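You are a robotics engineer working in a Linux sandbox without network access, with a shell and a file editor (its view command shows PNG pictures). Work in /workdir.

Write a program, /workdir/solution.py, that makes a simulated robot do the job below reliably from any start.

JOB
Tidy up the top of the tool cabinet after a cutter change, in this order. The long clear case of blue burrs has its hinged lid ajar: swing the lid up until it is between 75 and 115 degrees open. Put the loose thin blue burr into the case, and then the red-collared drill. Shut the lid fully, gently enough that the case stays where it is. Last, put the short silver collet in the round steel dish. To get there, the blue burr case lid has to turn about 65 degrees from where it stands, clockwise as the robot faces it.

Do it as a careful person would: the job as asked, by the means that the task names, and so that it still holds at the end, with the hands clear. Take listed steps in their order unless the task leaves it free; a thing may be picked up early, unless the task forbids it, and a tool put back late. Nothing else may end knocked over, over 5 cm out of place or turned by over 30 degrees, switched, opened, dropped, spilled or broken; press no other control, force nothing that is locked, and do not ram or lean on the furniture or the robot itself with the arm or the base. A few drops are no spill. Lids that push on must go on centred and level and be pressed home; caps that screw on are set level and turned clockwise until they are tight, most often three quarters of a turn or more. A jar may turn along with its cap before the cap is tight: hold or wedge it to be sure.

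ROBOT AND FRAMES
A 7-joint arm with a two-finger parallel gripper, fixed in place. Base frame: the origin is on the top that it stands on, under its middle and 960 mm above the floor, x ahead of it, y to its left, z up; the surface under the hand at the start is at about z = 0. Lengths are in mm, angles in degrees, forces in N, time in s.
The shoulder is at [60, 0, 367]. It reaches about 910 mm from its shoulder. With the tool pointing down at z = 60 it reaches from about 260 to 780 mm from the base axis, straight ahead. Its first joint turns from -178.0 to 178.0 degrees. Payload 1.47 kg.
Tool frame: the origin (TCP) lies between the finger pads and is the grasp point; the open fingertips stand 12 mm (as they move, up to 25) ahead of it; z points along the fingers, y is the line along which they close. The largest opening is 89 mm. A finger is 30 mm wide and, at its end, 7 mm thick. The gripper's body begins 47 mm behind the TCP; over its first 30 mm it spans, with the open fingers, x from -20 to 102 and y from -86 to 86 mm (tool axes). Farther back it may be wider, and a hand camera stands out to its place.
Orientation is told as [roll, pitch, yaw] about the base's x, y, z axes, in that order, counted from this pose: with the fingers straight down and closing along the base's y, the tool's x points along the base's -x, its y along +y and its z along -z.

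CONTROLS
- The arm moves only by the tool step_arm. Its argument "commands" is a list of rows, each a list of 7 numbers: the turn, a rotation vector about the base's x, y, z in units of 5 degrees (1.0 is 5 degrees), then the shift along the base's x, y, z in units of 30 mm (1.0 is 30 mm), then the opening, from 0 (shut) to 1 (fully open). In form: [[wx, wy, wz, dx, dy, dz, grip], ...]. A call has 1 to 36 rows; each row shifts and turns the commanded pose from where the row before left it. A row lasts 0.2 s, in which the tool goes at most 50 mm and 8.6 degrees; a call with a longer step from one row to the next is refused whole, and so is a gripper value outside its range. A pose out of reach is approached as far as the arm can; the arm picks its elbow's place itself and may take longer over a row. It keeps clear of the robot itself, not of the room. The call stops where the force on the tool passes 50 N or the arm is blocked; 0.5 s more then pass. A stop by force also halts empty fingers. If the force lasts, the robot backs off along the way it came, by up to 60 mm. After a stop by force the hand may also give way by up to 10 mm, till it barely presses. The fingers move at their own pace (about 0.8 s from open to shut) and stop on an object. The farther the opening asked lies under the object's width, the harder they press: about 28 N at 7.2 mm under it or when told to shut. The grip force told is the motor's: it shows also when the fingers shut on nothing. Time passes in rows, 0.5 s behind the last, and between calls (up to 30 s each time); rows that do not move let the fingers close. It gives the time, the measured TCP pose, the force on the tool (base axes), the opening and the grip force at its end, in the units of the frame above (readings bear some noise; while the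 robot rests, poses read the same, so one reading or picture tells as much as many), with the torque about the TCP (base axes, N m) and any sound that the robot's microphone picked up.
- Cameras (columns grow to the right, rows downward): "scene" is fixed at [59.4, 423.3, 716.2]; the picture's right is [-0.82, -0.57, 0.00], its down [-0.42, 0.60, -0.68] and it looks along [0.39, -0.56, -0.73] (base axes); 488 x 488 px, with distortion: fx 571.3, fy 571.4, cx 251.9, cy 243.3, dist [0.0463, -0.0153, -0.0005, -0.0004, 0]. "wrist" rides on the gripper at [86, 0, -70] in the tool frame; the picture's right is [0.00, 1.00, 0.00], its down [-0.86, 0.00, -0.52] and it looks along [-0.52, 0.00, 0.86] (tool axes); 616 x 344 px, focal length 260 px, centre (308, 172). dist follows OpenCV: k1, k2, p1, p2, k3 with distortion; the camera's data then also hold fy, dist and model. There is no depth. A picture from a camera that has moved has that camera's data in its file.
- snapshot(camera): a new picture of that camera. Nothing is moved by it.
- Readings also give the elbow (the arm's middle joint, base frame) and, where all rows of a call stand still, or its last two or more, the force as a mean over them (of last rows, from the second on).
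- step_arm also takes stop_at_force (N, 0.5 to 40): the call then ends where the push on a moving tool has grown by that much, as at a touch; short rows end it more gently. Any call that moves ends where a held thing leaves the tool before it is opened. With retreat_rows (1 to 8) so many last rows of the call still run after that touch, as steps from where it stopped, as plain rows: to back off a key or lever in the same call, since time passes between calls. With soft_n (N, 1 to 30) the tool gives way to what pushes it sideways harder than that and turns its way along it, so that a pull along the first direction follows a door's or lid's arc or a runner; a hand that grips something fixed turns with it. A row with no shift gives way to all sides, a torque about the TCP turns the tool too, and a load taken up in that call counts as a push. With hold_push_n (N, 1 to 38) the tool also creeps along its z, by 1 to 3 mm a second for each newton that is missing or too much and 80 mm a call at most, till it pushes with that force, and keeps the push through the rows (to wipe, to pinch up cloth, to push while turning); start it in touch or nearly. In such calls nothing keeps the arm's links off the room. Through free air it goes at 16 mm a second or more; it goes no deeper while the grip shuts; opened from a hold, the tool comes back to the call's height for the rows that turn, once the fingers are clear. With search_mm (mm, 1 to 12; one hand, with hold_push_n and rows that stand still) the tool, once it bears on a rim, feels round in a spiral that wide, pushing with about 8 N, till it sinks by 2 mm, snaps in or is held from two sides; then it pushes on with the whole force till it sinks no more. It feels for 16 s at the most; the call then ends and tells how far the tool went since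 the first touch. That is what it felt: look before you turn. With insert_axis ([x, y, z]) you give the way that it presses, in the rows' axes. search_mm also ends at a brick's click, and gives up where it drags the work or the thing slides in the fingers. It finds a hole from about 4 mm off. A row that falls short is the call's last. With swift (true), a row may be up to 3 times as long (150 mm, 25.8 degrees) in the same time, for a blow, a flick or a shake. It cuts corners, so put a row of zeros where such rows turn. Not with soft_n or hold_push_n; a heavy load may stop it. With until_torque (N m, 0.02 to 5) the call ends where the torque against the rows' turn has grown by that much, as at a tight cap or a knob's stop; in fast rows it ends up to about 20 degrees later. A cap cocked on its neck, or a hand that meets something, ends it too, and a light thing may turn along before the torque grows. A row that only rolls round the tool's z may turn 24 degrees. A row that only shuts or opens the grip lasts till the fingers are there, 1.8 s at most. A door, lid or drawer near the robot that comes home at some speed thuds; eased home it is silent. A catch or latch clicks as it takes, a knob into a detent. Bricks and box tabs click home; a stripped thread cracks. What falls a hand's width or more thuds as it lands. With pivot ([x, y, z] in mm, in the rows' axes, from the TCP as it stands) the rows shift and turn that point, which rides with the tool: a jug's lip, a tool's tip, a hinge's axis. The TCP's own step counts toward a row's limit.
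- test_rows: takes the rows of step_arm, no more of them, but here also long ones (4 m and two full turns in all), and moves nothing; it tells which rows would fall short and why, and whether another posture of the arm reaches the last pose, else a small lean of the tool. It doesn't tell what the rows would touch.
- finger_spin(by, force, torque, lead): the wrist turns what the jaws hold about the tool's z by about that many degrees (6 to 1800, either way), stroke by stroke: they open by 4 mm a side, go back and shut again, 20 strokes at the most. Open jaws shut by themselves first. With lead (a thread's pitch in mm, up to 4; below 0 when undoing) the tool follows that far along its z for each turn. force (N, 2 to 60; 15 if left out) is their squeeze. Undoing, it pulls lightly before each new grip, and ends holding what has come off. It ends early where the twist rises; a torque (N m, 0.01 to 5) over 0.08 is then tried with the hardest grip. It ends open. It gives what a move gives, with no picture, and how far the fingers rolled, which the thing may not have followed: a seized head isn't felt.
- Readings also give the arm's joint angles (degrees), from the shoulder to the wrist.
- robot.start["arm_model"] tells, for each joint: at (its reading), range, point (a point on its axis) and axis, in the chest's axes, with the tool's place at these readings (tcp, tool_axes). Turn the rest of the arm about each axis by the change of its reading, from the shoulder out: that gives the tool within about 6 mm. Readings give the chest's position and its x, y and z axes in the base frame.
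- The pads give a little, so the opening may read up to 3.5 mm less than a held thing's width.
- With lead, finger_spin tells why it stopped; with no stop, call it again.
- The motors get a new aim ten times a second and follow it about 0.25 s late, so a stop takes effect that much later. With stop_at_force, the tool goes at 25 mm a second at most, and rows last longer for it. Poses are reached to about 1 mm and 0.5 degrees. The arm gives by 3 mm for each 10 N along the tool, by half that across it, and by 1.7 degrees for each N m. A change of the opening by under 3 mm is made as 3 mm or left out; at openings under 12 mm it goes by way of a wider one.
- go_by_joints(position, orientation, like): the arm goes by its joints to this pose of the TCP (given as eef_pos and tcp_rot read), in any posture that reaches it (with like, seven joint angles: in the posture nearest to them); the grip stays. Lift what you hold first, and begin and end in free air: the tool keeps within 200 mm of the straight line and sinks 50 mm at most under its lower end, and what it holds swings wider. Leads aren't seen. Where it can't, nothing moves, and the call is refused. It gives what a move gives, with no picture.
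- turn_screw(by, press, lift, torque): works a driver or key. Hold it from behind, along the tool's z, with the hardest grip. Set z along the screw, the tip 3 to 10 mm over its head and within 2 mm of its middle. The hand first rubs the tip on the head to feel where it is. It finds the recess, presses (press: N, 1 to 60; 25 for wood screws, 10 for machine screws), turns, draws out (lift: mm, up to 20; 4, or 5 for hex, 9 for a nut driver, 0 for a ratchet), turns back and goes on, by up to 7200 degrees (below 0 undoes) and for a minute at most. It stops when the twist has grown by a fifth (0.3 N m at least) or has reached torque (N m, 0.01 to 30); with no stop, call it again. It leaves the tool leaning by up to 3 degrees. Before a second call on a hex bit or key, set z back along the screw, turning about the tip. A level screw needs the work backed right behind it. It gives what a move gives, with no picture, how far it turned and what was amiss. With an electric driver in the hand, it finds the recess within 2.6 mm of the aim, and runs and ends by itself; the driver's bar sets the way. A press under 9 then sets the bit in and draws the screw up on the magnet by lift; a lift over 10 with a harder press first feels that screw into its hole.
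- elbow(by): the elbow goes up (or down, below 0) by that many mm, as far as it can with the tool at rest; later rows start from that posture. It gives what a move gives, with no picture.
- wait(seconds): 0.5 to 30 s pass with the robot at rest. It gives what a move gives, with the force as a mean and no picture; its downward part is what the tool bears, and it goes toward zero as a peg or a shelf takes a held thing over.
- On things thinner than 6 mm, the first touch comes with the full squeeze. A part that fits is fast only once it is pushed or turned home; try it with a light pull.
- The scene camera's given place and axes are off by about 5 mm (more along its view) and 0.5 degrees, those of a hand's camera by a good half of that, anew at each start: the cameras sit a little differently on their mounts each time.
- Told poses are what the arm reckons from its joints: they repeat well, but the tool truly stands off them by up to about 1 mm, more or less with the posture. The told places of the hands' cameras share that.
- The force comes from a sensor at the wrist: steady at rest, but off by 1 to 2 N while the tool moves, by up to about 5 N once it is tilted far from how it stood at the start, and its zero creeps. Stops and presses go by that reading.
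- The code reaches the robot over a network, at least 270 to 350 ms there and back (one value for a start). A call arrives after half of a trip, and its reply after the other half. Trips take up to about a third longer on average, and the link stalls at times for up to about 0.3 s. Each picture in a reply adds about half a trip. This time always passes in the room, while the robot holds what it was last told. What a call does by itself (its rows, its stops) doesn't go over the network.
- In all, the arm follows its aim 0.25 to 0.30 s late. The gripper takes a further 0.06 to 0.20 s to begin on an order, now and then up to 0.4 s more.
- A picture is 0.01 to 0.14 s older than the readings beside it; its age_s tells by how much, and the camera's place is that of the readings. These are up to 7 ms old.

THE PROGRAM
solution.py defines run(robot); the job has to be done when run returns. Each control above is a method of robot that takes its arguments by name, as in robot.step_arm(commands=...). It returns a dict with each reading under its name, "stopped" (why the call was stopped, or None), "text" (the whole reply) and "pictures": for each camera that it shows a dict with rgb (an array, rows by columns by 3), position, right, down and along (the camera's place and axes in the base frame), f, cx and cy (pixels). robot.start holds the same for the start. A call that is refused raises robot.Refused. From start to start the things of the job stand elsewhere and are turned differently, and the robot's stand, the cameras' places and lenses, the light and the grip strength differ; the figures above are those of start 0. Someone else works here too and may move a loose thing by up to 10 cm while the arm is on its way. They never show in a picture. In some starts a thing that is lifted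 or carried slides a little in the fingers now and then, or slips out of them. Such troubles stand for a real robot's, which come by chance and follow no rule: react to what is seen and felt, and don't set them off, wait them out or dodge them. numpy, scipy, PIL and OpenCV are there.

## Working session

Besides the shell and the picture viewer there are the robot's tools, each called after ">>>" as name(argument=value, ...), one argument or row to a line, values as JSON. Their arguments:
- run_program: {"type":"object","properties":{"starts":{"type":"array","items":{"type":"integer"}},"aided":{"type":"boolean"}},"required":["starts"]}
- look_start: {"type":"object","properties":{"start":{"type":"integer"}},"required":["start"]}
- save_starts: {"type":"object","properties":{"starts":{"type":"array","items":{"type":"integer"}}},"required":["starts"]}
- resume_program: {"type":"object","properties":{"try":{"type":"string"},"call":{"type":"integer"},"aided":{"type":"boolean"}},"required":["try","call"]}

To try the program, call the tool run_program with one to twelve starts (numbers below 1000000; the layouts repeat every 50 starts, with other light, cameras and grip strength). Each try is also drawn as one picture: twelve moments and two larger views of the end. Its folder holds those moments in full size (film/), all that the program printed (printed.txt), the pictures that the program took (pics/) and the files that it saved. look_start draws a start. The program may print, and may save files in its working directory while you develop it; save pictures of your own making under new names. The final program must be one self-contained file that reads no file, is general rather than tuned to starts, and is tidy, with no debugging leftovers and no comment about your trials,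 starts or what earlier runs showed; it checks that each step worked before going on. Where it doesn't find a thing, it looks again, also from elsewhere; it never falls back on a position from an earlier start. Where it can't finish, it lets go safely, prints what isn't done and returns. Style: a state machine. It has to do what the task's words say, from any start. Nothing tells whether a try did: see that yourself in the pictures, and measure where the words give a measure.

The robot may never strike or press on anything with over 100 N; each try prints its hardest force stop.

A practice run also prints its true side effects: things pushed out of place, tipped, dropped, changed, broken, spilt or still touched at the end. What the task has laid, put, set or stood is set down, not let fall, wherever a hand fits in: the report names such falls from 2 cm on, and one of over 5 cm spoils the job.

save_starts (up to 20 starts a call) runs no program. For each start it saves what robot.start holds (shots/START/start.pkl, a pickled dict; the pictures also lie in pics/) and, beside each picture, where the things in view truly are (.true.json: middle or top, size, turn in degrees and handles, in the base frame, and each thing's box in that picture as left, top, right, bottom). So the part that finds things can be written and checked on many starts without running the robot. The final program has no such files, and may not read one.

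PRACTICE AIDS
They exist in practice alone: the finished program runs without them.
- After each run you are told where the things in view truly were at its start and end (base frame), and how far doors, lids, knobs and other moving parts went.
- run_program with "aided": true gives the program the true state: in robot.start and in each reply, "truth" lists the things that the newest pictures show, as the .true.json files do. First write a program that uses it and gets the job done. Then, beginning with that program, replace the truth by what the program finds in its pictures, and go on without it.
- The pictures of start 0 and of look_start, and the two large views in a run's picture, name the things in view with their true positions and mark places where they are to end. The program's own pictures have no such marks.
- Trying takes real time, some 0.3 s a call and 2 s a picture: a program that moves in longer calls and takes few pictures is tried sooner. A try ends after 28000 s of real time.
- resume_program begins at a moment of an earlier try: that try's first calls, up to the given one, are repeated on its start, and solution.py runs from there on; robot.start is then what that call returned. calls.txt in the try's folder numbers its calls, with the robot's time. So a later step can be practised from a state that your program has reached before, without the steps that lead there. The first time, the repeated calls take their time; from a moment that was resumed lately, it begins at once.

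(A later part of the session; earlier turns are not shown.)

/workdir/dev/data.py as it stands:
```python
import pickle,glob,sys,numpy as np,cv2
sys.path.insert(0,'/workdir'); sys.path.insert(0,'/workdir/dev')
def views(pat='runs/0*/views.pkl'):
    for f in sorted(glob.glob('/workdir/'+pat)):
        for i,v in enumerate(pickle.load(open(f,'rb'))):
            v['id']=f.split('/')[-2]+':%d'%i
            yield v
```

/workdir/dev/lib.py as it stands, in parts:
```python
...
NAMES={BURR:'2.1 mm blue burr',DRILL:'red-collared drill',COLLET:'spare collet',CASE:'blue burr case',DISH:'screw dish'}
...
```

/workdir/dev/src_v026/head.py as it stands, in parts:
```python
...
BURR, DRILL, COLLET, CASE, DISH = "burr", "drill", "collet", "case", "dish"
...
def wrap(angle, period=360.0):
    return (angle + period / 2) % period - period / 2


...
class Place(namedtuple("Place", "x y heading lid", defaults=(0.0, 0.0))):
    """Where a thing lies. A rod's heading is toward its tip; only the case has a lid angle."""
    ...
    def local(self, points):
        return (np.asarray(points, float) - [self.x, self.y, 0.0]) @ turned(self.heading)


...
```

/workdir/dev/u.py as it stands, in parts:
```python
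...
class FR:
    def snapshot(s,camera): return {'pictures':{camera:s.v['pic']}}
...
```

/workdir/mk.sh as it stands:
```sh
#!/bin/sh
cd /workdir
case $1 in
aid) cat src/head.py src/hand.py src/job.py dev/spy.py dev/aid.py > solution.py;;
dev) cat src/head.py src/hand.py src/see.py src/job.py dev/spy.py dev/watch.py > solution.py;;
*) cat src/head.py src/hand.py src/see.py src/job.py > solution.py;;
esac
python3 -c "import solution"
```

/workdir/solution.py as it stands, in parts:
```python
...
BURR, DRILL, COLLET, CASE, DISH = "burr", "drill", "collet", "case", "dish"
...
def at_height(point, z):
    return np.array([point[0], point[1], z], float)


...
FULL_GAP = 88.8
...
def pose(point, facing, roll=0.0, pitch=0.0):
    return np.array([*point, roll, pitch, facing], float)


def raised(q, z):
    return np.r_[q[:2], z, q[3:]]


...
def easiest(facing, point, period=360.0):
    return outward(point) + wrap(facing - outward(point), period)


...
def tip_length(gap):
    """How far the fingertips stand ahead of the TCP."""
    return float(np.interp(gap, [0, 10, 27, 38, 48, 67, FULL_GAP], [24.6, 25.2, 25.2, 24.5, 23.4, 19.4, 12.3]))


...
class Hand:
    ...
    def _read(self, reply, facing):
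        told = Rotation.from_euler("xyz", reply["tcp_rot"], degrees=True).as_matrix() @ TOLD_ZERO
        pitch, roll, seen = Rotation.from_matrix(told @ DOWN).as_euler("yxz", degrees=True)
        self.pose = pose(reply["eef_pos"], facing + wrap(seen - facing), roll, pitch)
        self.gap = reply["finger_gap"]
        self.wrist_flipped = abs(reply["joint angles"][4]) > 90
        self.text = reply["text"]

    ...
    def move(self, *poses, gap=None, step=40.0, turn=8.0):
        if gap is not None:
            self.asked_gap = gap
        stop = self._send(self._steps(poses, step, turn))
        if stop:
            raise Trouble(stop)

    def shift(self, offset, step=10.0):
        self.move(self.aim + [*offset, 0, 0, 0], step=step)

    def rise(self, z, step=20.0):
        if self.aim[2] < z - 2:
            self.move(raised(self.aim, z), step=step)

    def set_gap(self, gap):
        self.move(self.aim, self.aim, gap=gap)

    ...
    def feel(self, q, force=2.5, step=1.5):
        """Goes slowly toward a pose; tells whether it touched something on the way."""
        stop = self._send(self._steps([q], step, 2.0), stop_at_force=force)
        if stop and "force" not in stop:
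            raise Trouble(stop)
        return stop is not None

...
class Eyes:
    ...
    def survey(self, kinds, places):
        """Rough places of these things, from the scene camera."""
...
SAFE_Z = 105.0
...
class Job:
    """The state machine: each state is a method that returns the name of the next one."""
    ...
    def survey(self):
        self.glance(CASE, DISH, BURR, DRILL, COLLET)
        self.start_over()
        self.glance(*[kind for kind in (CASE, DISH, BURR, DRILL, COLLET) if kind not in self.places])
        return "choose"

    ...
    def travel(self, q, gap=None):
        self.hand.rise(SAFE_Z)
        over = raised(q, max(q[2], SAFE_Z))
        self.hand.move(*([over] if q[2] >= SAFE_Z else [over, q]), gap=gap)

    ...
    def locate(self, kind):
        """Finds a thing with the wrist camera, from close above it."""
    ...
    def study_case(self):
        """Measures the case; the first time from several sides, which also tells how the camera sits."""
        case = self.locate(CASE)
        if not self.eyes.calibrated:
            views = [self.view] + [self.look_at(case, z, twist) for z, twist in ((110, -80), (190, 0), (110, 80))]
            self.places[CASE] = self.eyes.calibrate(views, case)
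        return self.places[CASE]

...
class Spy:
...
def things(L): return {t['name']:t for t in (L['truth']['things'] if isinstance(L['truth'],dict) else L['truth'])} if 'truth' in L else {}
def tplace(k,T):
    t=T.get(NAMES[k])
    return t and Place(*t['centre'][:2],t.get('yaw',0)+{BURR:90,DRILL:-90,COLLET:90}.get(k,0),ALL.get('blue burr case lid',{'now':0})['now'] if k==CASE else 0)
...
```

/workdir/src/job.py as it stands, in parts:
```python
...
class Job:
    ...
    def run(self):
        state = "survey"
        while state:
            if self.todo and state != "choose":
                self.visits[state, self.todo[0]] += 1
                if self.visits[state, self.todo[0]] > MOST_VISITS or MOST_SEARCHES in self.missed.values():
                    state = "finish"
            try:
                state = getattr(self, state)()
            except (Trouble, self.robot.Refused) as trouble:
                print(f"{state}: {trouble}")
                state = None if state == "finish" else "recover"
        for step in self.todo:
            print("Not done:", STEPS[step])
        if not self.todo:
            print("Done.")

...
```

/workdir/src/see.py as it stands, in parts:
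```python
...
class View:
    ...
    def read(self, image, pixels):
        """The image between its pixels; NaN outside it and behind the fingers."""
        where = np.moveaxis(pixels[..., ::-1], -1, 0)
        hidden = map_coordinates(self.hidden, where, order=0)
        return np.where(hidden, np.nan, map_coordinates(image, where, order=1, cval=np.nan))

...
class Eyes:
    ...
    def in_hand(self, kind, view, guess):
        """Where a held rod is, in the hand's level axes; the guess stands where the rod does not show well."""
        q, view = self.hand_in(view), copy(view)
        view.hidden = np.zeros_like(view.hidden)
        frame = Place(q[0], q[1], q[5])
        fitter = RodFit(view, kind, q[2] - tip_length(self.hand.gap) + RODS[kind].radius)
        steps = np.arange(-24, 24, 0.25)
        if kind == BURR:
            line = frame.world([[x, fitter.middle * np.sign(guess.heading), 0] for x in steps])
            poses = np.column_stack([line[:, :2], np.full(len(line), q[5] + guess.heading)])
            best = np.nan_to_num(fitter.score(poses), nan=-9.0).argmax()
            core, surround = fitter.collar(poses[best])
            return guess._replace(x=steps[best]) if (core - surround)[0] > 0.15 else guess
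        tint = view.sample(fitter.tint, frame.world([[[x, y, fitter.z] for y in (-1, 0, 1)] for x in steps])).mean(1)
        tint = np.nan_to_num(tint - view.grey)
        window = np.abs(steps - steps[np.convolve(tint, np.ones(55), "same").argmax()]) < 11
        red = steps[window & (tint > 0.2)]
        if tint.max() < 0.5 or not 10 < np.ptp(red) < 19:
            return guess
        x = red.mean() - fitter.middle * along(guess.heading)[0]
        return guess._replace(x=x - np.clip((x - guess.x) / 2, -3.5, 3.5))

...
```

```bash
cd /workdir; cat > dev/exp_pinch.py <<'E'

def run(robot):
    ALL.update(things(robot.start))
    J=Job(Spy(robot)); J.survey(); J.study_case(); h=J.hand; R={}
    J.locate(BURR)
    for rep in range(8):
        for name,press,gaps in (('3.5',3.5,[0,0]),('3.5r',3.5,[12.8,9.6,6.4,3.2,0,0]),('2r',2,[12.8,9.6,6.4,3.2,0,0]),('3.5s',3.5,[5.5,5.5,5.5,0,0])):
            T=things(robot.snapshot(camera='wrist')); ALL.update(T); rod=tplace(BURR,ALL)
            q=pose(at_height(rod,tip_length(16)),easiest(rod.heading,rod,180))
            if h.pose[2]>100: J.travel(raised(q,SAFE_Z),16.0)
            h.move(raised(q,q[2]+25),raised(q,q[2]+6),gap=16.0,step=15)
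            h.feel(raised(q,q[2]-6)); h.shift([0,0,-press]); h.asked_gap=0
            L=h.robot.step_arm(commands=[[0,0,0,0,0,0,g/FULL_GAP] for g in gaps]); h._read(L,h.aim[5]); g=h.gap
            if L['stopped']: h.aim=h.pose
            try: h.move(raised(h.aim,q[2]+2),step=3); g2=h.gap
            except Trouble: g2=-1
            R.setdefault(name,[]).append(g2)
            h.set_gap(16.0); h.shift([0,0,35],step=12)
    print()
    for k,v in R.items(): print(k,v)
    h.rise(150)
E
./mk.sh dev; cat dev/exp_pinch.py >> solution.py
```

```text
(no output)
```

>>> run_program(
  starts=[56,53],
  aided=true,
)

```text
start 56: the program ran to its end; ended at 426 s after 270 calls; force stops 0; side effects: none; picture: runs/036_start56/film.png
truly, at the start (base frame, mm): blue burr case lid middle [410.0, 184.0, 28.0], turned to 29.9 degrees (shut 0.0, open 175.0); 2.1 mm blue burr middle [430.0, 270.0, 1.0], turned 180.0 degrees; blue burr case middle [406.0, 179.0, 7.0], turned 147.0 degrees; red-collared drill middle [350.0, 270.0, 3.0], turned 180.0 degrees; spare collet middle [350.0, 39.0, 5.0], turned 180.0 degrees; screw dish middle [444.0, -57.0, 11.0], turned 122.0 degrees; 1.8 mm blue burr middle [393.0, 192.0, 7.0], turned 147.0 degrees; 1.7 mm blue burr middle [399.0, 188.0, 7.0], turned 147.0 degrees; 1.6 mm blue burr middle [405.0, 184.0, 7.0], turned 147.0 degrees; 1.5 mm blue burr middle [411.0, 180.0, 7.0], turned 147.0 degrees; 1.4 mm blue burr middle [417.0, 176.0, 7.0], turned 147.0 degrees; 1.2 mm blue burr middle [424.0, 172.0, 7.0], turned 147.0 degrees; collared gold burr middle [430.0, 168.0, 7.0], turned 147.0 degrees; 1.0 mm blue burr middle [436.0, 164.0, 7.0], turned 147.0 degrees; top tool cabinet drawer middle [230.0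, 219.0, -88.0], slid to 0.0 (shut 0.0, open 375.0)
truly, at the end (base frame, mm): blue burr case lid middle [410.0, 184.0, 28.0], turned to 29.9 degrees (shut 0.0, open 175.0); 2.1 mm blue burr middle [439.0, 263.0, 1.0], turned 179.0 degrees; blue burr case middle [406.0, 179.0, 7.0], turned 147.0 degrees; red-collared drill middle [350.0, 270.0, 3.0], turned 180.0 degrees; spare collet middle [350.0, 39.0, 5.0], turned 180.0 degrees; screw dish middle [444.0, -57.0, 11.0], turned 122.0 degrees; 1.8 mm blue burr middle [393.0, 192.0, 7.0], turned 147.0 degrees; 1.7 mm blue burr middle [399.0, 188.0, 7.0], turned 147.0 degrees; 1.6 mm blue burr middle [405.0, 184.0, 7.0], turned 147.0 degrees; 1.5 mm blue burr middle [411.0, 180.0, 7.0], turned 147.0 degrees; 1.4 mm blue burr middle [417.0, 176.0, 7.0], turned 147.0 degrees; 1.2 mm blue burr middle [424.0, 172.0, 7.0], turned 147.0 degrees; collared gold burr middle [430.0, 168.0, 7.0], turned 147.0 degrees; 1.0 mm blue burr middle [436.0, 164.0, 7.0], turned 147.0 degrees; top tool cabinet drawer middle [230.0, 219.0, -88.0], slid to 0.0 (shut 0.0, open 375.0); spare nut middle [459.0, -72.0, 4.0], turned 162.0 degrees
truly, parts that move: blue burr case lid turns from 0 (shut) to 175 (open) degrees: 29.9 at the start, 29.9 to 29.9 on the way, 29.9 at the end; top tool cabinet drawer slides from 0 (shut) to 375 (open) mm: 0 at the start, 0 to 0 on the way, 0 at the end
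> survey 
3.5 [2.7, 2.7, 2.7, 2.7, 0.0, 0.0, 0.0, -1]
3.5r [2.4, -1, 2.4, 2.7, 2.4, -1, 2.7, 0.0]
2r [2.7, 2.0, -1, 2.4, 2.7, 0.0, 0.0, 0.0]
3.5s [2.7, 2.7, 2.7, 0.0, 2.7, 2.7, -1, 2.4]

start 53: the program ran to its end; ended at 425 s after 270 calls; force stops 0; side effects: none; picture: runs/036_start53/film.png
truly, at the start (base frame, mm): blue burr case lid middle [419.0, 151.0, 28.0], turned to 29.9 degrees (shut 0.0, open 175.0); 2.1 mm blue burr middle [430.0, 220.0, 1.0], turned 180.0 degrees; blue burr case middle [412.0, 152.0, 7.0], turned 86.0 degrees; red-collared drill middle [350.0, 220.0, 3.0], turned 180.0 degrees; spare collet middle [350.0, -11.0, 5.0], turned 180.0 degrees; screw dish middle [518.0, -67.0, 11.0], turned 151.0 degrees; 1.0 mm blue burr middle [414.0, 119.0, 7.0], turned 86.0 degrees; collared gold burr middle [414.0, 126.0, 7.0], turned 86.0 degrees; 1.2 mm blue burr middle [415.0, 133.0, 7.0], turned 86.0 degrees; 1.4 mm blue burr middle [415.0, 141.0, 7.0], turned 86.0 degrees; 1.5 mm blue burr middle [416.0, 148.0, 7.0], turned 86.0 degrees; 1.6 mm blue burr middle [416.0, 155.0, 7.0], turned 86.0 degrees; 1.7 mm blue burr middle [417.0, 163.0, 7.0], turned 86.0 degrees; 1.8 mm blue burr middle [417.0, 170.0, 7.0], turned 86.0 degrees; spare nut middle [539.0, -73.0, 4.0], turned -169.0 degrees; spare nut middle [514.0, -90.0, 4.0], turned 171.0 degrees
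truly, at the end (base frame, mm): blue burr case lid middle [419.0, 151.0, 28.0], turned to 29.9 degrees (shut 0.0, open 175.0); 2.1 mm blue burr middle [449.0, 211.0, 1.0], turned 1.0 degrees; blue burr case middle [412.0, 152.0, 7.0], turned 86.0 degrees; red-collared drill middle [350.0, 220.0, 3.0], turned 180.0 degrees; spare collet middle [350.0, -11.0, 5.0], turned 180.0 degrees; screw dish middle [518.0, -67.0, 11.0], turned 151.0 degrees; 1.8 mm blue burr middle [417.0, 170.0, 7.0], turned 86.0 degrees; 1.7 mm blue burr middle [417.0, 163.0, 7.0], turned 86.0 degrees; 1.6 mm blue burr middle [416.0, 155.0, 7.0], turned 86.0 degrees; 1.5 mm blue burr middle [416.0, 148.0, 7.0], turned 86.0 degrees; 1.4 mm blue burr middle [415.0, 141.0, 7.0], turned 86.0 degrees; 1.2 mm blue burr middle [415.0, 133.0, 7.0], turned 86.0 degrees; collared gold burr middle [414.0, 126.0, 7.0], turned 86.0 degrees; 1.0 mm blue burr middle [414.0, 119.0, 7.0], turned 86.0 degrees; top tool cabinet drawer middle [230.0, 169.0, -88.0], slid to 0.0 (shut 0.0, open 375.0); spare nut middle [539.0, -73.0, 4.0], turned -169.0 degrees
truly, parts that move: blue burr case lid turns from 0 (shut) to 175 (open) degrees: 29.9 at the start, 29.9 to 29.9 on the way, 29.9 at the end; top tool cabinet drawer slides from 0 (shut) to 375 (open) mm: 0 at the start, 0 to 0 on the way, 0 at the end; second tool cabinet drawer slides from 0 (shut) to 375 (open) mm: 0 at the start, 0 to 0 on the way, 0 at the end
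> survey 
3.5 [2.7, -1, 0.0, 2.3, 0.0, -1, 2.7, -1]
3.5r [2.7, 0.0, -1, -1, 2.7, -1, 2.7, 2.3]
2r [2.7, 2.7, 2.7, 2.7, 2.7, 2.7, 2.7, -1]
3.5s [0.0, 2.0, 2.3, 2.3, -1, 2.0, 2.7, 2.7]
```

```bash
cd /workdir; for f in runs/029_start*/printed.txt runs/030_start*/printed.txt; do echo $f; tr '\n' ' ' < $f | sed -e 's/\[hand[^]]*\]//g' | cut -c1-900; echo; done; ./mk.sh dev; cat dev/hack.py dev/faults.py >> solution.py; head -c 600 dev/hack.py; echo; head -c 300 dev/faults.py
```

```text
runs/029_start0/printed.txt
{'burr': 12, 'drill': 18} > survey > open_lid > open_lid > pick:burr > lay_in_case:burr [forced drop] lay_in_case: the fingers are empty > recover > check_case:burr [bed (24.0, 14.0) ([26.2, 11.0, 12.0], 75) lid 104] > tuck_in:burr > check_case:burr [bed (25.0, 1.0) ([26.0, -1.1, 7.0], 90) lid 104] > pick:drill > lay_in_case:drill [forced drop] lay_in_case: the fingers are empty > recover > check_case:drill [bed (34.0, 23.0) ([35.9, 13.1, 12.0], 62) lid 104] > tuck_in:drill > check_case:drill [bed (31.0, 25.0) ([32.0, 12.2, 12.0], 62) lid 105] > tuck_in:drill > check_case:drill [17 search case [-0.7 -3.6 -0.  -2.3]] [bed (26.5, 27.0) ([27.0, 12.4, 12.0], 62) lid 102] > tuck_in:drill > check_case:drill [bed (26.0, 17.0) ([27.6, 12.0, 12.0], 63) lid 105] > shut_lid shut_lid: the lid is not shut > recover > shut_lid shut_lid: the lid is not shut > recover > shut_lid shut_lid: the lid is not

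runs/029_start1/printed.txt
{'drill': 15, 'burr': 25, 'collet': 50} > survey > open_lid > open_lid > pick:burr > lay_in_case:burr [forced drop] lay_in_case: the fingers are empty > recover > check_case:burr [bed (23.5, 28.0) ([26.8, 25.1, 16.0], 90) lid 101] > tuck_in:burr tuck_in: stopped in row 2: the held thing left the tool; the commanded pose is now the measured one > recover > pick:burr [11 search burr [ 1.   6.2 -0.8  0. ]] > make_room:burr [12 find burr [ 9.6 -1.8 -1.8  0. ]] > pick:burr [13 search burr [11.9 -1.3 -2.5  0. ]] > make_room:burr [14 find burr [ 9.8 -1.1 -4.   0. ]] [15 find burr [ 7.  -0.4 -1.   0. ]] > pick:burr > lay_in_case:burr  > check_case:burr [bed (25.5, 2.0) ([26.0, 0.7, 7.0], 90) lid 101] > pick:drill > lay_in_case:drill [forced drop] lay_in_case: the fingers are empty > recover > check_case:drill [bed (34.5, 21.0) ([36.0, 12.9, 12.0], 62) lid 101] > tuck_in:drill > check_case:drill 

runs/029_start2/printed.txt
{'burr': 21, 'drill': 10} > survey > open_lid > open_lid > pick:burr > lay_in_case:burr [forced drop] lay_in_case: the fingers are empty > recover > check_case:burr [bed (27.5, 18.0) ([26.6, 13.2, 11.0], 67) lid 101] > tuck_in:burr > check_case:burr [bed (24.5, 17.0) ([24.2, 13.6, 11.0], 67) lid 101] > tuck_in:burr > check_case:burr [bed (25.5, 7.0) ([25.7, 5.2, 8.0], 102) lid 101] > pick:drill > lay_in_case:drill [forced drop] lay_in_case: the fingers are empty > recover > check_case:drill [bed (35.0, 19.0) ([33.9, 7.1, 12.0], 77) lid 101] > tuck_in:drill > check_case:drill [bed (31.0, 18.0) ([30.6, 5.6, 12.0], 77) lid 101] > tuck_in:drill tuck_in: stopped in row 2: the held thing left the tool; the commanded pose is now the measured one > recover > pick:drill [18 search drill NONE] [19 search drill NONE] [scene drill None] [21 search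 drill NONE] [22 search drill NONE] [23 search drill 

runs/029_start3/printed.txt
{'burr': 18, 'collet': 70} > survey > open_lid > open_lid > pick:burr > make_room:burr > pick:burr > lay_in_case:burr [forced drop] lay_in_case: the fingers are empty > recover > check_case:burr [bed (25.5, 17.0) ([26.1, 13.9, 11.0], 67) lid 104] > tuck_in:burr > check_case:burr [bed (25.5, 7.0) ([25.7, 4.3, 7.0], 90) lid 103] > pick:drill > lay_in_case:drill  > check_case:drill [bed (33.5, 7.0) ([34.4, -3.0, 9.0], 86) lid 103] > shut_lid > pick:collet > lay_in_dish:collet [forced drop] lay_in_dish: the fingers are empty > recover > check_dish:collet [added 16] > pick:collet > lay_in_dish:collet > check_dish:collet [added 251] Done. 

runs/030_start0/printed.txt
{'burr': 12, 'drill': 18} > survey > open_lid > open_lid > pick:burr > lay_in_case:burr [forced drop] lay_in_case: the fingers are empty > recover > check_case:burr [bed (23.5, 13.0) ([25.8, 10.1, 12.0], 75) lid 104] > tuck_in:burr > check_case:burr [bed (26.0, 4.0) ([25.9, 1.6, 8.0], 90) lid 104] > pick:drill > lay_in_case:drill [forced drop] lay_in_case: the fingers are empty > recover > check_case:drill [bed (34.0, 23.0) ([35.2, 12.8, 12.0], 62) lid 104] > tuck_in:drill > check_case:drill [bed (31.5, 25.0) ([31.5, 12.9, 12.0], 61) lid 105] > tuck_in:drill > check_case:drill [bed (35.0, 12.0) ([35.7, 3.7, 9.0], 107) lid 105] > shut_lid > pick:collet > lay_in_dish:collet > check_dish:collet [added 278] Done. 

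runs/030_start1/printed.txt
{'drill': 15, 'burr': 25, 'collet': 50} > survey > open_lid > open_lid > pick:burr > lay_in_case:burr [forced drop] lay_in_case: the fingers are empty > recover > check_case:burr [bed (24.5, 27.0) ([27.3, 23.8, 16.0], 90) lid 100] > tuck_in:burr tuck_in: stopped in row 3: the held thing left the tool; the commanded pose is now the measured one > recover > check_case:burr [bed (23.5, 27.0) ([26.4, 24.1, 16.0], 90) lid 100] > tuck_in:burr > check_case:burr [bed None ([24.1, 39.3, 10.0], 116) lid 101] > pick:burr [13 search burr [ -2.8   1.5 -36.2   0. ]] > make_room:burr [14 find burr [ -3.4   1.9 -36.2   0. ]] [15 find burr [ 12.5  -9.8 -35.8   0. ]] > pick:burr [16 search burr [ -3.2   1.8 -36.2   0. ]] > make_room:burr [17 find burr [ -3.6   2.3 -37.    0. ]] [18 find burr [ 13.3  -9.6 -35.    0. ]] > pick:burr [19 search burr [ -3.9   2.2 -35.5   0. ]] > make_room:burr [20 find burr [ 

runs/030_start2/printed.txt
{'burr': 21, 'drill': 10} > survey > open_lid > open_lid > pick:burr > lay_in_case:burr [forced drop] lay_in_case: the fingers are empty > recover > check_case:burr [bed (27.0, 18.0) ([25.2, 13.2, 11.0], 67) lid 101] > tuck_in:burr > check_case:burr [bed (25.5, 2.0) ([26.2, -0.3, 7.0], 90) lid 101] > pick:drill > lay_in_case:drill [forced drop] lay_in_case: the fingers are empty > recover > check_case:drill [bed (36.0, 20.0) ([35.2, 7.7, 14.0], 83) lid 102] > tuck_in:drill tuck_in: stopped in row 3: the held thing left the tool; the commanded pose is now the measured one > recover > check_case:drill [bed (34.0, 19.0) ([33.9, 7.1, 12.0], 77) lid 102] > tuck_in:drill tuck_in: stopped in row 3: the held thing left the tool; the commanded pose is now the measured one > recover > check_case:drill [bed (32.5, 17.0) ([31.9, 5.8, 11.0], 77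) lid 102] > tuck_in:drill > check_case:drill [bed (31.5,


# ---- dev: forced faults
_carry=Job.carry; DONE=set()
def _c(self,goal,facing):
    k=self.todo[0]; h=self.hand
    if k not in DONE and k in FAULT:
        DONE.add(k)
        if k==COLLET:
            d=self.places[DISH]; _carry(self,at_height(d,0)+FAULT[k]*along(heading_of(at_height(h.pose,0)-at_height(d,0))),facing)
        else:
            _carry(self,goal,facing); across,_=self.free_slot(k)
            h.move(pose_by([self.held_as.x,0,tip_length(h.gap)],self.places[CASE].world([across,FAULT[k],self.mat+CARRY_TIP]),facing),step=12)
        h.set_gap(h.gap+15); h.set_gap(0); print('[for
FAULTS={(417,83):{BURR:12,DRILL:18},(393,181):{DRILL:15,BURR:25,COLLET:50},(412,152):{BURR:18,COLLET:70},(332,177):{BURR:21,DRILL:10}}
```

```bash
cd /workdir; for f in runs/030_start1/printed.txt runs/030_start2/printed.txt; do tr '\n' ' ' < $f | sed -e 's/\[hand[^]]*\]//g' -e 's/\[[0-9]* find[^]]*\]\]//g' | cut -c700-2200; echo; done
```

```text
  0. ]] > make_room:burr   > pick:burr > lay_in_case:burr  > check_case:burr [bed (25.5, 3.0) ([25.6, 0.7, 7.0], 90) lid 101] > pick:drill > lay_in_case:drill [forced drop] lay_in_case: the fingers are empty > recover > check_case:drill [bed (32.0, 21.0) ([34.0, 12.6, 12.0], 62) lid 101] > tuck_in:drill > check_case:drill [bed (31.5, 14.0) ([32.5, 3.1, 8.0], 103) lid 101] > shut_lid > pick:collet > lay_in_dish:collet [forced drop] lay_in_dish: the fingers are empty > recover > check_dish:collet [added 3] > pick:collet > lay_in_dish:collet > check_dish:collet [added 298] Done. 

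: the held thing left the tool; the commanded pose is now the measured one > recover > check_case:drill [bed (32.5, 17.0) ([31.9, 5.8, 11.0], 77) lid 102] > tuck_in:drill > check_case:drill [bed (31.5, 13.0) ([33.3, 4.4, 7.0], 102) lid 102] > shut_lid > pick:collet > lay_in_dish:collet > check_dish:collet [added 281] Done. 
```

>>> run_program(
  starts=[0,1,2],
  aided=true,
)

```text
start 0: the program ran to its end; ended at 232 s after 126 calls; force stops 0; side effects: none; picture: runs/037_start0/film.png
truly, at the start (base frame, mm): blue burr case lid middle [420.0, 77.0, 28.0], turned to 29.9 degrees (shut 0.0, open 175.0); 2.1 mm blue burr middle [430.0, 220.0, 1.0], turned 180.0 degrees; blue burr case middle [417.0, 83.0, 7.0], turned 28.0 degrees; red-collared drill middle [350.0, 220.0, 3.0], turned 180.0 degrees; spare collet middle [350.0, -11.0, 5.0], turned 180.0 degrees; screw dish middle [487.0, -110.0, 11.0], turned -12.0 degrees; 1.8 mm blue burr middle [435.0, 88.0, 7.0], turned 28.0 degrees; 1.7 mm blue burr middle [429.0, 84.0, 7.0], turned 28.0 degrees; 1.6 mm blue burr middle [422.0, 81.0, 7.0], turned 28.0 degrees; 1.5 mm blue burr middle [416.0, 78.0, 7.0], turned 28.0 degrees; 1.4 mm blue burr middle [409.0, 74.0, 7.0], turned 28.0 degrees; 1.2 mm blue burr middle [403.0, 71.0, 7.0], turned 28.0 degrees; collared gold burr middle [396.0, 67.0, 7.0], turned 28.0 degrees; 1.0 mm blue burr middle [390.0, 64.0, 7.0], turned 28.0 degrees; spare nut middle [484.0, -87.0, 4.0], turned 8.0 degrees; spare nut middle [470.0, -96.0, 4.0], turned -12.0 degrees
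truly, at the end (base frame, mm): blue burr case lid middle [418.0, 81.0, 15.0], turned to -0.0 degrees (shut 0.0, open 175.0); 2.1 mm blue burr middle [436.0, 95.0, 9.0], turned 25.0 degrees; blue burr case middle [418.0, 80.0, 7.0], turned 27.0 degrees; red-collared drill middle [446.0, 97.0, 8.0], turned -126.0 degrees; spare collet middle [483.0, -108.0, 6.0], turned 167.0 degrees; screw dish middle [487.0, -110.0, 11.0], turned -12.0 degrees; spare nut middle [465.0, -111.0, 4.0], turned 28.0 degrees; spare nut middle [470.0, -96.0, 4.0], turned -12.0 degrees; spare nut middle [484.0, -87.0, 4.0], turned 8.0 degrees; collared gold burr middle [397.0, 65.0, 7.0], turned 27.0 degrees; 1.0 mm blue burr middle [391.0, 62.0, 7.0], turned 27.0 degrees; 1.2 mm blue burr middle [404.0, 68.0, 7.0], turned 27.0 degrees; 1.4 mm blue burr middle [410.0, 72.0, 7.0], turned 27.0 degrees; 1.5 mm blue burr middle [417.0, 75.0, 7.0], turned 27.0 degrees; 1.6 mm blue burr middle [423.0, 79.0, 7.0], turned 27.0 degrees; 1.7 mm blue burr middle [430.0, 82.0, 7.0], turned 27.0 degrees
truly, parts that move: blue burr case lid turns from 0 (shut) to 175 (open) degrees: 29.9 at the start, -0 to 103.6 on the way, -0 at the end; top tool cabinet drawer slides from 0 (shut) to 375 (open) mm: 0 at the start, 0 to 0 on the way, 0 at the end; second tool cabinet drawer slides from 0 (shut) to 375 (open) mm: 0 at the start, 0 to 0 on the way, 0 at the end
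{'burr': 12, 'drill': 18}
> survey > open_lid > open_lid > pick:burr > lay_in_case:burr [forced drop] lay_in_case: the fingers are empty
> recover > check_case:burr [bed (23.5, 13.0) ([23.9, 8.8, 14.0], 83) lid 103] > tuck_in:burr > check_case:burr [bed (23.5, 5.0) ([23.3, 1.2, 9.0], 109) lid 104] > pick:drill > lay_in_case:drill [forced drop] lay_in_case: the fingers are empty
> recover > check_case:drill [bed (33.5, 23.0) ([36.1, 12.5, 12.0], 62) lid 103] > tuck_in:drill > check_case:drill [bed (31.0, 10.0) ([32.7, 2.4, 8.0], 106) lid 104] > shut_lid > pick:collet > lay_in_dish:collet > check_dish:collet [added 429] Done.

start 1: the program ran to its end; ended at 338 s after 194 calls; force stops 1, the hardest at 50 N; side effects: none; picture: runs/037_start1/film.png
truly, at the start (base frame, mm): blue burr case lid middle [395.0, 175.0, 28.0], turned to 29.9 degrees (shut 0.0, open 175.0); 2.1 mm blue burr middle [430.0, 270.0, 1.0], turned 180.0 degrees; blue burr case middle [393.0, 181.0, 7.0], turned 21.0 degrees; red-collared drill middle [350.0, 270.0, 3.0], turned 180.0 degrees; spare collet middle [350.0, 39.0, 5.0], turned 180.0 degrees; screw dish middle [463.0, -39.0, 11.0], turned -128.0 degrees; spare nut middle [472.0, -19.0, 4.0], turned -88.0 degrees; spare nut middle [483.0, -29.0, 4.0], turned -128.0 degrees; spare nut middle [485.0, -46.0, 4.0], turned -108.0 degrees; 1.4 mm blue burr middle [384.0, 173.0, 7.0], turned 21.0 degrees; 1.5 mm blue burr middle [391.0, 176.0, 7.0], turned 21.0 degrees; 1.2 mm blue burr middle [377.0, 170.0, 7.0], turned 21.0 degrees; 1.6 mm blue burr middle [398.0, 178.0, 7.0], turned 21.0 degrees; collared gold burr middle [371.0, 168.0, 7.0], turned 21.0 degrees; 1.7 mm blue burr middle [405.0, 181.0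, 7.0], turned 21.0 degrees; 1.0 mm blue burr middle [364.0, 165.0, 7.0], turned 21.0 degrees
truly, at the end (base frame, mm): blue burr case lid middle [396.0, 179.0, 15.0], turned to -0.0 degrees (shut 0.0, open 175.0); 2.1 mm blue burr middle [416.0, 191.0, 9.0], turned 39.0 degrees; blue burr case middle [396.0, 178.0, 7.0], turned 20.0 degrees; red-collared drill middle [425.0, 194.0, 8.0], turned -150.0 degrees; spare collet middle [474.0, -37.0, 6.0], turned -168.0 degrees; screw dish middle [463.0, -39.0, 11.0], turned -128.0 degrees; spare nut middle [472.0, -19.0, 4.0], turned -88.0 degrees; spare nut middle [483.0, -29.0, 4.0], turned -128.0 degrees; spare nut middle [486.0, -46.0, 4.0], turned -108.0 degrees; 1.4 mm blue burr middle [387.0, 171.0, 7.0], turned 20.0 degrees; 1.5 mm blue burr middle [394.0, 173.0, 7.0], turned 20.0 degrees; 1.2 mm blue burr middle [380.0, 168.0, 7.0], turned 20.0 degrees; 1.6 mm blue burr middle [401.0, 176.0, 7.0], turned 20.0 degrees; collared gold burr middle [373.0, 166.0, 7.0], turned 20.0 degrees; 1.7 mm blue burr middle [408.0, 178.0, 7.0], turned 20.0 degrees; 1.0 mm blue burr middle [366.0, 163.0, 7.0], turned 20.0 degrees
truly, parts that move: blue burr case lid turns from 0 (shut) to 175 (open) degrees: 29.9 at the start, -0 to 101.5 on the way, -0 at the end; top tool cabinet drawer slides from 0 (shut) to 375 (open) mm: 0 at the start, 0 to 0 on the way, 0 at the end
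{'drill': 15, 'burr': 25, 'collet': 50}
> survey > open_lid > open_lid > pick:burr > pick:burr > lay_in_case:burr [forced drop] lay_in_case: the fingers are empty
> recover > check_case:burr [bed (23.5, 27.0) ([25.8, 25.4, 16.0], 90) lid 101] > tuck_in:burr > check_case:burr [bed (23.5, 1.0) ([22.8, 0.9, 9.0], 110) lid 102] > pick:drill > lay_in_case:drill [forced drop] lay_in_case: the fingers are empty
> recover > check_case:drill [bed (31.0, 21.0) ([32.5, 12.2, 12.0], 62) lid 101] > tuck_in:drill > check_case:drill [bed (32.0, 14.0) ([33.3, 3.8, 8.0], 105) lid 102] > shut_lid > pick:collet > lay_in_dish:collet [forced drop] lay_in_dish: the fingers are empty
> recover > check_dish:collet [added 10] > pick:collet [31 search collet NONE] [32 search collet NONE] [scene collet None] [34 search collet NONE] [35 search collet NONE] [38 search collet NONE] [39 search collet NONE] [40 search collet NONE] [41 search collet NONE] pick: the collet is not found
> recover > check_dish:collet [added 2] > pick:collet > lay_in_dish:collet > check_dish:collet [added 226] Done.

start 2: the program ran to its end; ended at 244 s after 130 calls; force stops 0; side effects: none; picture: runs/037_start2/film.png
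truly, at the start (base frame, mm): blue burr case lid middle [337.0, 182.0, 28.0], turned to 29.9 degrees (shut 0.0, open 175.0); 2.1 mm blue burr middle [380.0, 270.0, 1.0], turned 180.0 degrees; blue burr case middle [332.0, 177.0, 7.0], turned 135.0 degrees; red-collared drill middle [300.0, 270.0, 3.0], turned 180.0 degrees; spare collet middle [300.0, 39.0, 5.0], turned 180.0 degrees; screw dish middle [290.0, -38.0, 11.0], turned 179.0 degrees; spare nut middle [310.0, -48.0, 4.0], turned 179.0 degrees; spare nut middle [298.0, -60.0, 4.0], turned -161.0 degrees; spare nut middle [311.0, -33.0, 4.0], turned -141.0 degrees; bench supply plug middle [728.0, -17.0, -75.0], turned 180.0 degrees; 1.0 mm blue burr middle [358.0, 156.0, 7.0], turned 135.0 degrees; collared gold burr middle [353.0, 161.0, 7.0], turned 135.0 degrees
truly, at the end (base frame, mm): blue burr case lid middle [336.0, 181.0, 15.0], turned to -0.0 degrees (shut 0.0, open 175.0); 2.1 mm blue burr middle [318.0, 200.0, 7.0], turned 135.0 degrees; blue burr case middle [337.0, 181.0, 7.0], turned 134.0 degrees; red-collared drill middle [310.0, 201.0, 7.0], turned 138.0 degrees; spare collet middle [290.0, -39.0, 6.0], turned -99.0 degrees; screw dish middle [290.0, -38.0, 11.0], turned 179.0 degrees; spare nut middle [311.0, -33.0, 4.0], turned -141.0 degrees; spare nut middle [310.0, -48.0, 4.0], turned 179.0 degrees; spare nut middle [298.0, -60.0, 4.0], turned -161.0 degrees; 1.0 mm blue burr middle [362.0, 160.0, 7.0], turned 134.0 degrees; collared gold burr middle [357.0, 166.0, 7.0], turned 134.0 degrees; 1.2 mm blue burr middle [352.0, 171.0, 7.0], turned 134.0 degrees; 1.4 mm blue burr middle [347.0, 176.0, 7.0], turned 134.0 degrees; 1.5 mm blue burr middle [342.0, 181.0, 7.0], turned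 134.0 degrees; 1.6 mm blue burr middle [337.0, 187.0, 7.0], turned 134.0 degrees; 1.7 mm blue burr middle [332.0, 192.0, 7.0], turned 134.0 degrees
truly, parts that move: blue burr case lid turns from 0 (shut) to 175 (open) degrees: 29.9 at the start, -0 to 101 on the way, -0 at the end; top tool cabinet drawer slides from 0 (shut) to 375 (open) mm: 0 at the start, 0 to 0 on the way, 0 at the end; second tool cabinet drawer slides from 0 (shut) to 375 (open) mm: 0 at the start, 0 to 0 on the way, 0 at the end
{'burr': 21, 'drill': 10}
> survey > open_lid > open_lid > pick:burr > lay_in_case:burr [forced drop] lay_in_case: the fingers are empty
> recover > check_case:burr [bed (27.5, 18.0) ([25.9, 13.9, 11.0], 67) lid 101] > tuck_in:burr > check_case:burr [bed (25.0, 3.0) ([25.5, 0.4, 8.0], 90) lid 101] > pick:drill > lay_in_case:drill [forced drop] lay_in_case: the fingers are empty
> recover > check_case:drill [bed (32.5, 18.0) ([32.4, 6.2, 12.0], 77) lid 101] > tuck_in:drill > check_case:drill [bed (31.0, 13.0) ([33.2, 4.1, 7.0], 102) lid 101] > shut_lid > pick:collet > lay_in_dish:collet > check_dish:collet [added 294] Done.
```

```bash
cd /workdir; grep -h -B4 -A3 "passed its limit" runs/037_start1/log.txt | cut -c1-220 | sed -e 's/J \[[^]]*\]//'; grep "collet" runs/037_start1/eyes.txt | tail -22; cd dev; python3 show2.py 3 60 4 037_1:31:collet 037_1:32:collet 037_1:35:collet 037_1:45:collet; head -20 show2.py
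```

```text
24 pick:burr step 3  [431.0, 270.6, 47.5] [0, 0, -1] F [0.1, -0.2, 0.2] gap 48.1  55.9  
25 pick:burr step 7 2.5 [430.3, 270.4, 28.5] [0, 0, -1] F [0.4, 0.0, 0.0] gap 48.1  58.2  
26 pick:burr step 8 2.5 [430.3, 270.5, 23.5] [0, 0, -1] F [0.3, -0.2, 0.4] gap 48.1  60.2 stopped in row 6: the force on the tool changed by as much as was aske 
27 pick:burr step 1  [430.3, 270.6, 23.4] [0, 0, -1] F [-0.2, -0.5, 2.3] gap 48.3  61.4  
28 pick:burr step 2  [431.0, 270.5, 24.6] [0, 0, -1] F [0.4, 0.1, -0.1] gap 0.0  63.6 stopped in row 1: the force on the tool passed its limit at 50 N (the  
29 pick:burr step 2  [431.7, 270.8, 25.0] [0, 0, -1] F [0.4, 0.2, -0.1] gap 0.0  65.0  
30 pick:burr step 2  [431.8, 270.9, 25.2] [0, 0, -1] F [0.3, 0.3, 0.7] gap 14.1  66.5  
31 pick:burr step 3  [431.9, 269.7, 40.9] [0, 0, -1] F [0.6, -0.3, -0.5] gap 14.1  68.0  
27 pick:collet find collet [0.9 0.5 1.7 0. ]
29 check_dish:collet search dish [-1.2  0.  -0.   0. ]
30 check_dish:collet find dish [-0.5 -0.1 -0.   0. ]
31 pick:collet search collet NONE
32 pick:collet search collet NONE
34 pick:collet search collet NONE
35 pick:collet search collet NONE
36 pick:collet search collet NONE
37 pick:collet search collet NONE
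38 pick:collet search collet NONE
39 pick:collet search collet NONE
40 pick:collet search collet NONE
41 pick:collet search collet NONE
42 check_dish:collet search dish [-0.1 -0.1 -0.   0. ]
43 check_dish:collet find dish [-1.5  0.  -0.   0. ]
44 pick:collet search collet [ 1.2  2.7 -2.3  0. ]
45 pick:collet search collet [-0.3  0.9 10.1  0. ]
45 pick:collet find dish [ 0.1 -1.2 -0.   0. ]
46 pick:collet find collet [-0.6  2.2  5.8  0. ]
48 lay_in_dish:collet find dish [-0.1 -0.1 -0.   0. ]
49 check_dish:collet search dish [-1.3 -0.5 -0.   0. ]
50 check_dish:collet find dish [-0.6 -0.6 -0.   0. ]
from lib import *
import sys
out=[]; S=float(sys.argv[1]); half=(int(sys.argv[2]),)*2; n=int(sys.argv[3]); C={}
for s in sys.argv[4:]:
    name,i,k=s.split(':')
    if name not in C: C[name]=pickle.load(open(f'/workdir/runs/{name[:3]}_start{name[4:]}/views.pkl','rb'))
    vs=C[name]; v=vs[int(i)]; V=View(v['pic'],v['mount'],v['grey']); A={}
    for w in vs[:int(i)+1]: A.update(w['truth'])
    t=tplace(k,A); c=A[NAMES[k]]['centre']
    u=np.clip(V.project(c).astype(int),half,np.subtract((616,344),half))
    im=v['pic']['rgb'][u[1]-half[1]:u[1]+half[1],u[0]-half[0]:u[0]+half[0],::-1]
    im=cv2.resize(np.uint8(255*(im/255)**.7),None,fx=S,fy=S,interpolation=cv2.INTER_CUBIC); cv2.putText(im,s,(3,15),0,.45,(0,255,255),1)
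    if k==COLLET:
        for e in(-9,9):
            p=(V.project(np.array(c)+e*along(t.heading))-u+half+.5)*S; cv2.circle(im,tuple(p.astype(int)),2,(0,0,255),-1)
    out.append(im)
sheet(out,n)
```

View /tmp/a.png

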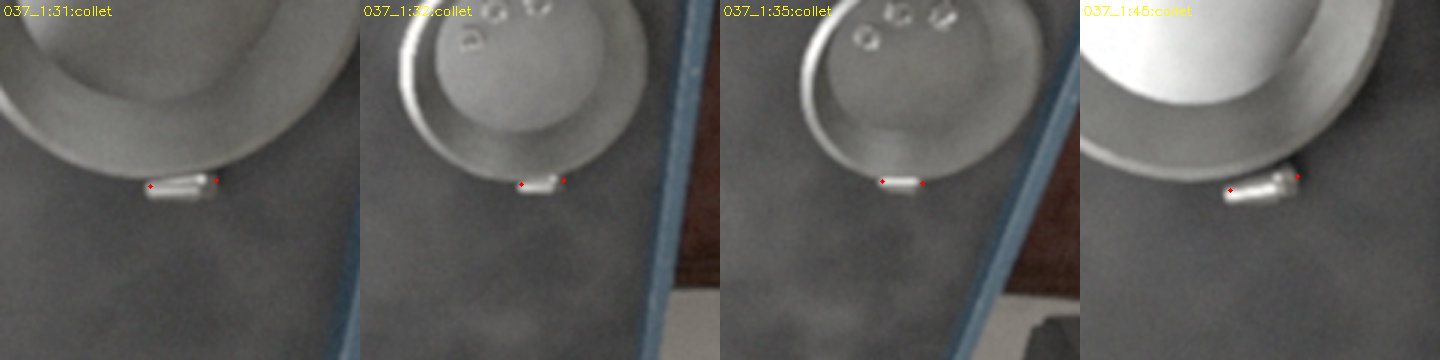

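```bash
cd /workdir/dev; cat > t_shift.py <<'E'
from lib import *
import glob,sys
R=[]
for f in sorted(sum([glob.glob(f'/workdir/runs/{p}_start*/views.pkl') for p in sys.argv[1:]],[])):
    vs=pickle.load(open(f,'rb')); S=[]
    for v in vs:
        t=v['truth'].get(NAMES[CASE]); l=v['truth'].get('blue burr case lid')
        if t and l: S.append((v['state'][0],np.array(t['centre']),t['yaw'],l['now']))
    c0=Place(*S[0][1][:2],S[0][2])
    op=[s for s in S if s[3]>80]; sh=[s for s in S if s[3]<3]
    if not op or not sh: continue
    a,b,c=[c0.local(s[1])[:2] for s in (op[0],op[-1],sh[-1])]
    R.append([*a,*(b-a),*(c-b),np.hypot(*c),wrap(sh[-1][2]-c0.heading)])
R=np.array(R); np.set_printoptions(suppress=True,linewidth=150)
print(len(R),'open dx dy | between dx dy | shut dx dy | net | turn'); print(np.percentile(R,[0,10,50,90,100],axis=0).round(1))
E
python3 t_shift.py 031 034 035
```

```text
36 open dx dy | between dx dy | shut dx dy | net | turn
[[-1.4 -4.   0.  -1.  -0.6 -2.2  2.  -1. ]
 [-0.6 -3.1  0.   0.   0.  -1.4  2.2 -1. ]
 [-0.1 -2.2  0.   0.   0.4 -0.6  3.2  0. ]
 [ 0.6 -2.   0.   0.   0.9  0.   4.6  0. ]
 [ 0.9 -1.3  0.8  0.   1.3  3.9  5.4  1. ]]
```

```bash
cd /workdir; python3 - <<'E'
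p='src/see.py'; s=open(p).read()
s=s.replace("if tint.max() < 0.5 or not 10 < np.ptp(red) < 19:","if tint[window].max() < 0.5 or not 10 < np.ptp(red) < 19:")
open(p,'w').write(s)
p='src/job.py'; s=open(p).read()
s=s.replace("except (Trouble, self.robot.Refused) as trouble:","except (Trouble, self.robot.Refused, ValueError, cv2.error) as trouble:")
open(p,'w').write(s)
E
./mk.sh; wc -l solution.py; awk 'length>120' solution.py; python3 -m pyflakes solution.py 2>&1 | head; grep -n -i "truth\|open(\|pickle\|debug\|start [0-9]\|trial\|print(" solution.py
python3 - <<'E'
import ast,re
src=open('/workdir/solution.py').read(); t=ast.parse(src)
names=[n.name for n in ast.walk(t) if isinstance(n,(ast.FunctionDef,ast.ClassDef))]
for n in t.body:
    if isinstance(n,ast.Assign):
        names+=[x.id for tt in n.targets for x in ast.walk(tt) if isinstance(x,ast.Name)]
    if isinstance(n,(ast.Import,ast.ImportFrom)): names+=[a.asname or a.name for a in n.names]
print('used once only:',[n for n in names if len(re.findall(r'\b'+n+r'\b',src))<2])
E
```

```text
1439 solution.py
python3.13: No module named pyflakes
294:        trials = best + pattern / 2 ** i
295:        best = trials[np.nan_to_num(score(trials), nan=-9.0).argmax()]
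474:            trial = None if mount is None else values[4:]
475:            parts = [off_outline(view, Place(*values[:4]), pixels, ends, trial) * np.minimum(drop / 0.15, 1).clip(0)
479:                parts += [trial * np.repeat([0.03, 0.8], 3)] * 40
502:    best = max((case._replace(lid=lid) for lid in np.arange(0, 176, 2.0)), key=lambda trial: evidence(view, trial))
957:                print(f"{state}: {trouble}")
960:            print("Not done:", STEPS[step])
962:            print("Done.")
used once only: []
```

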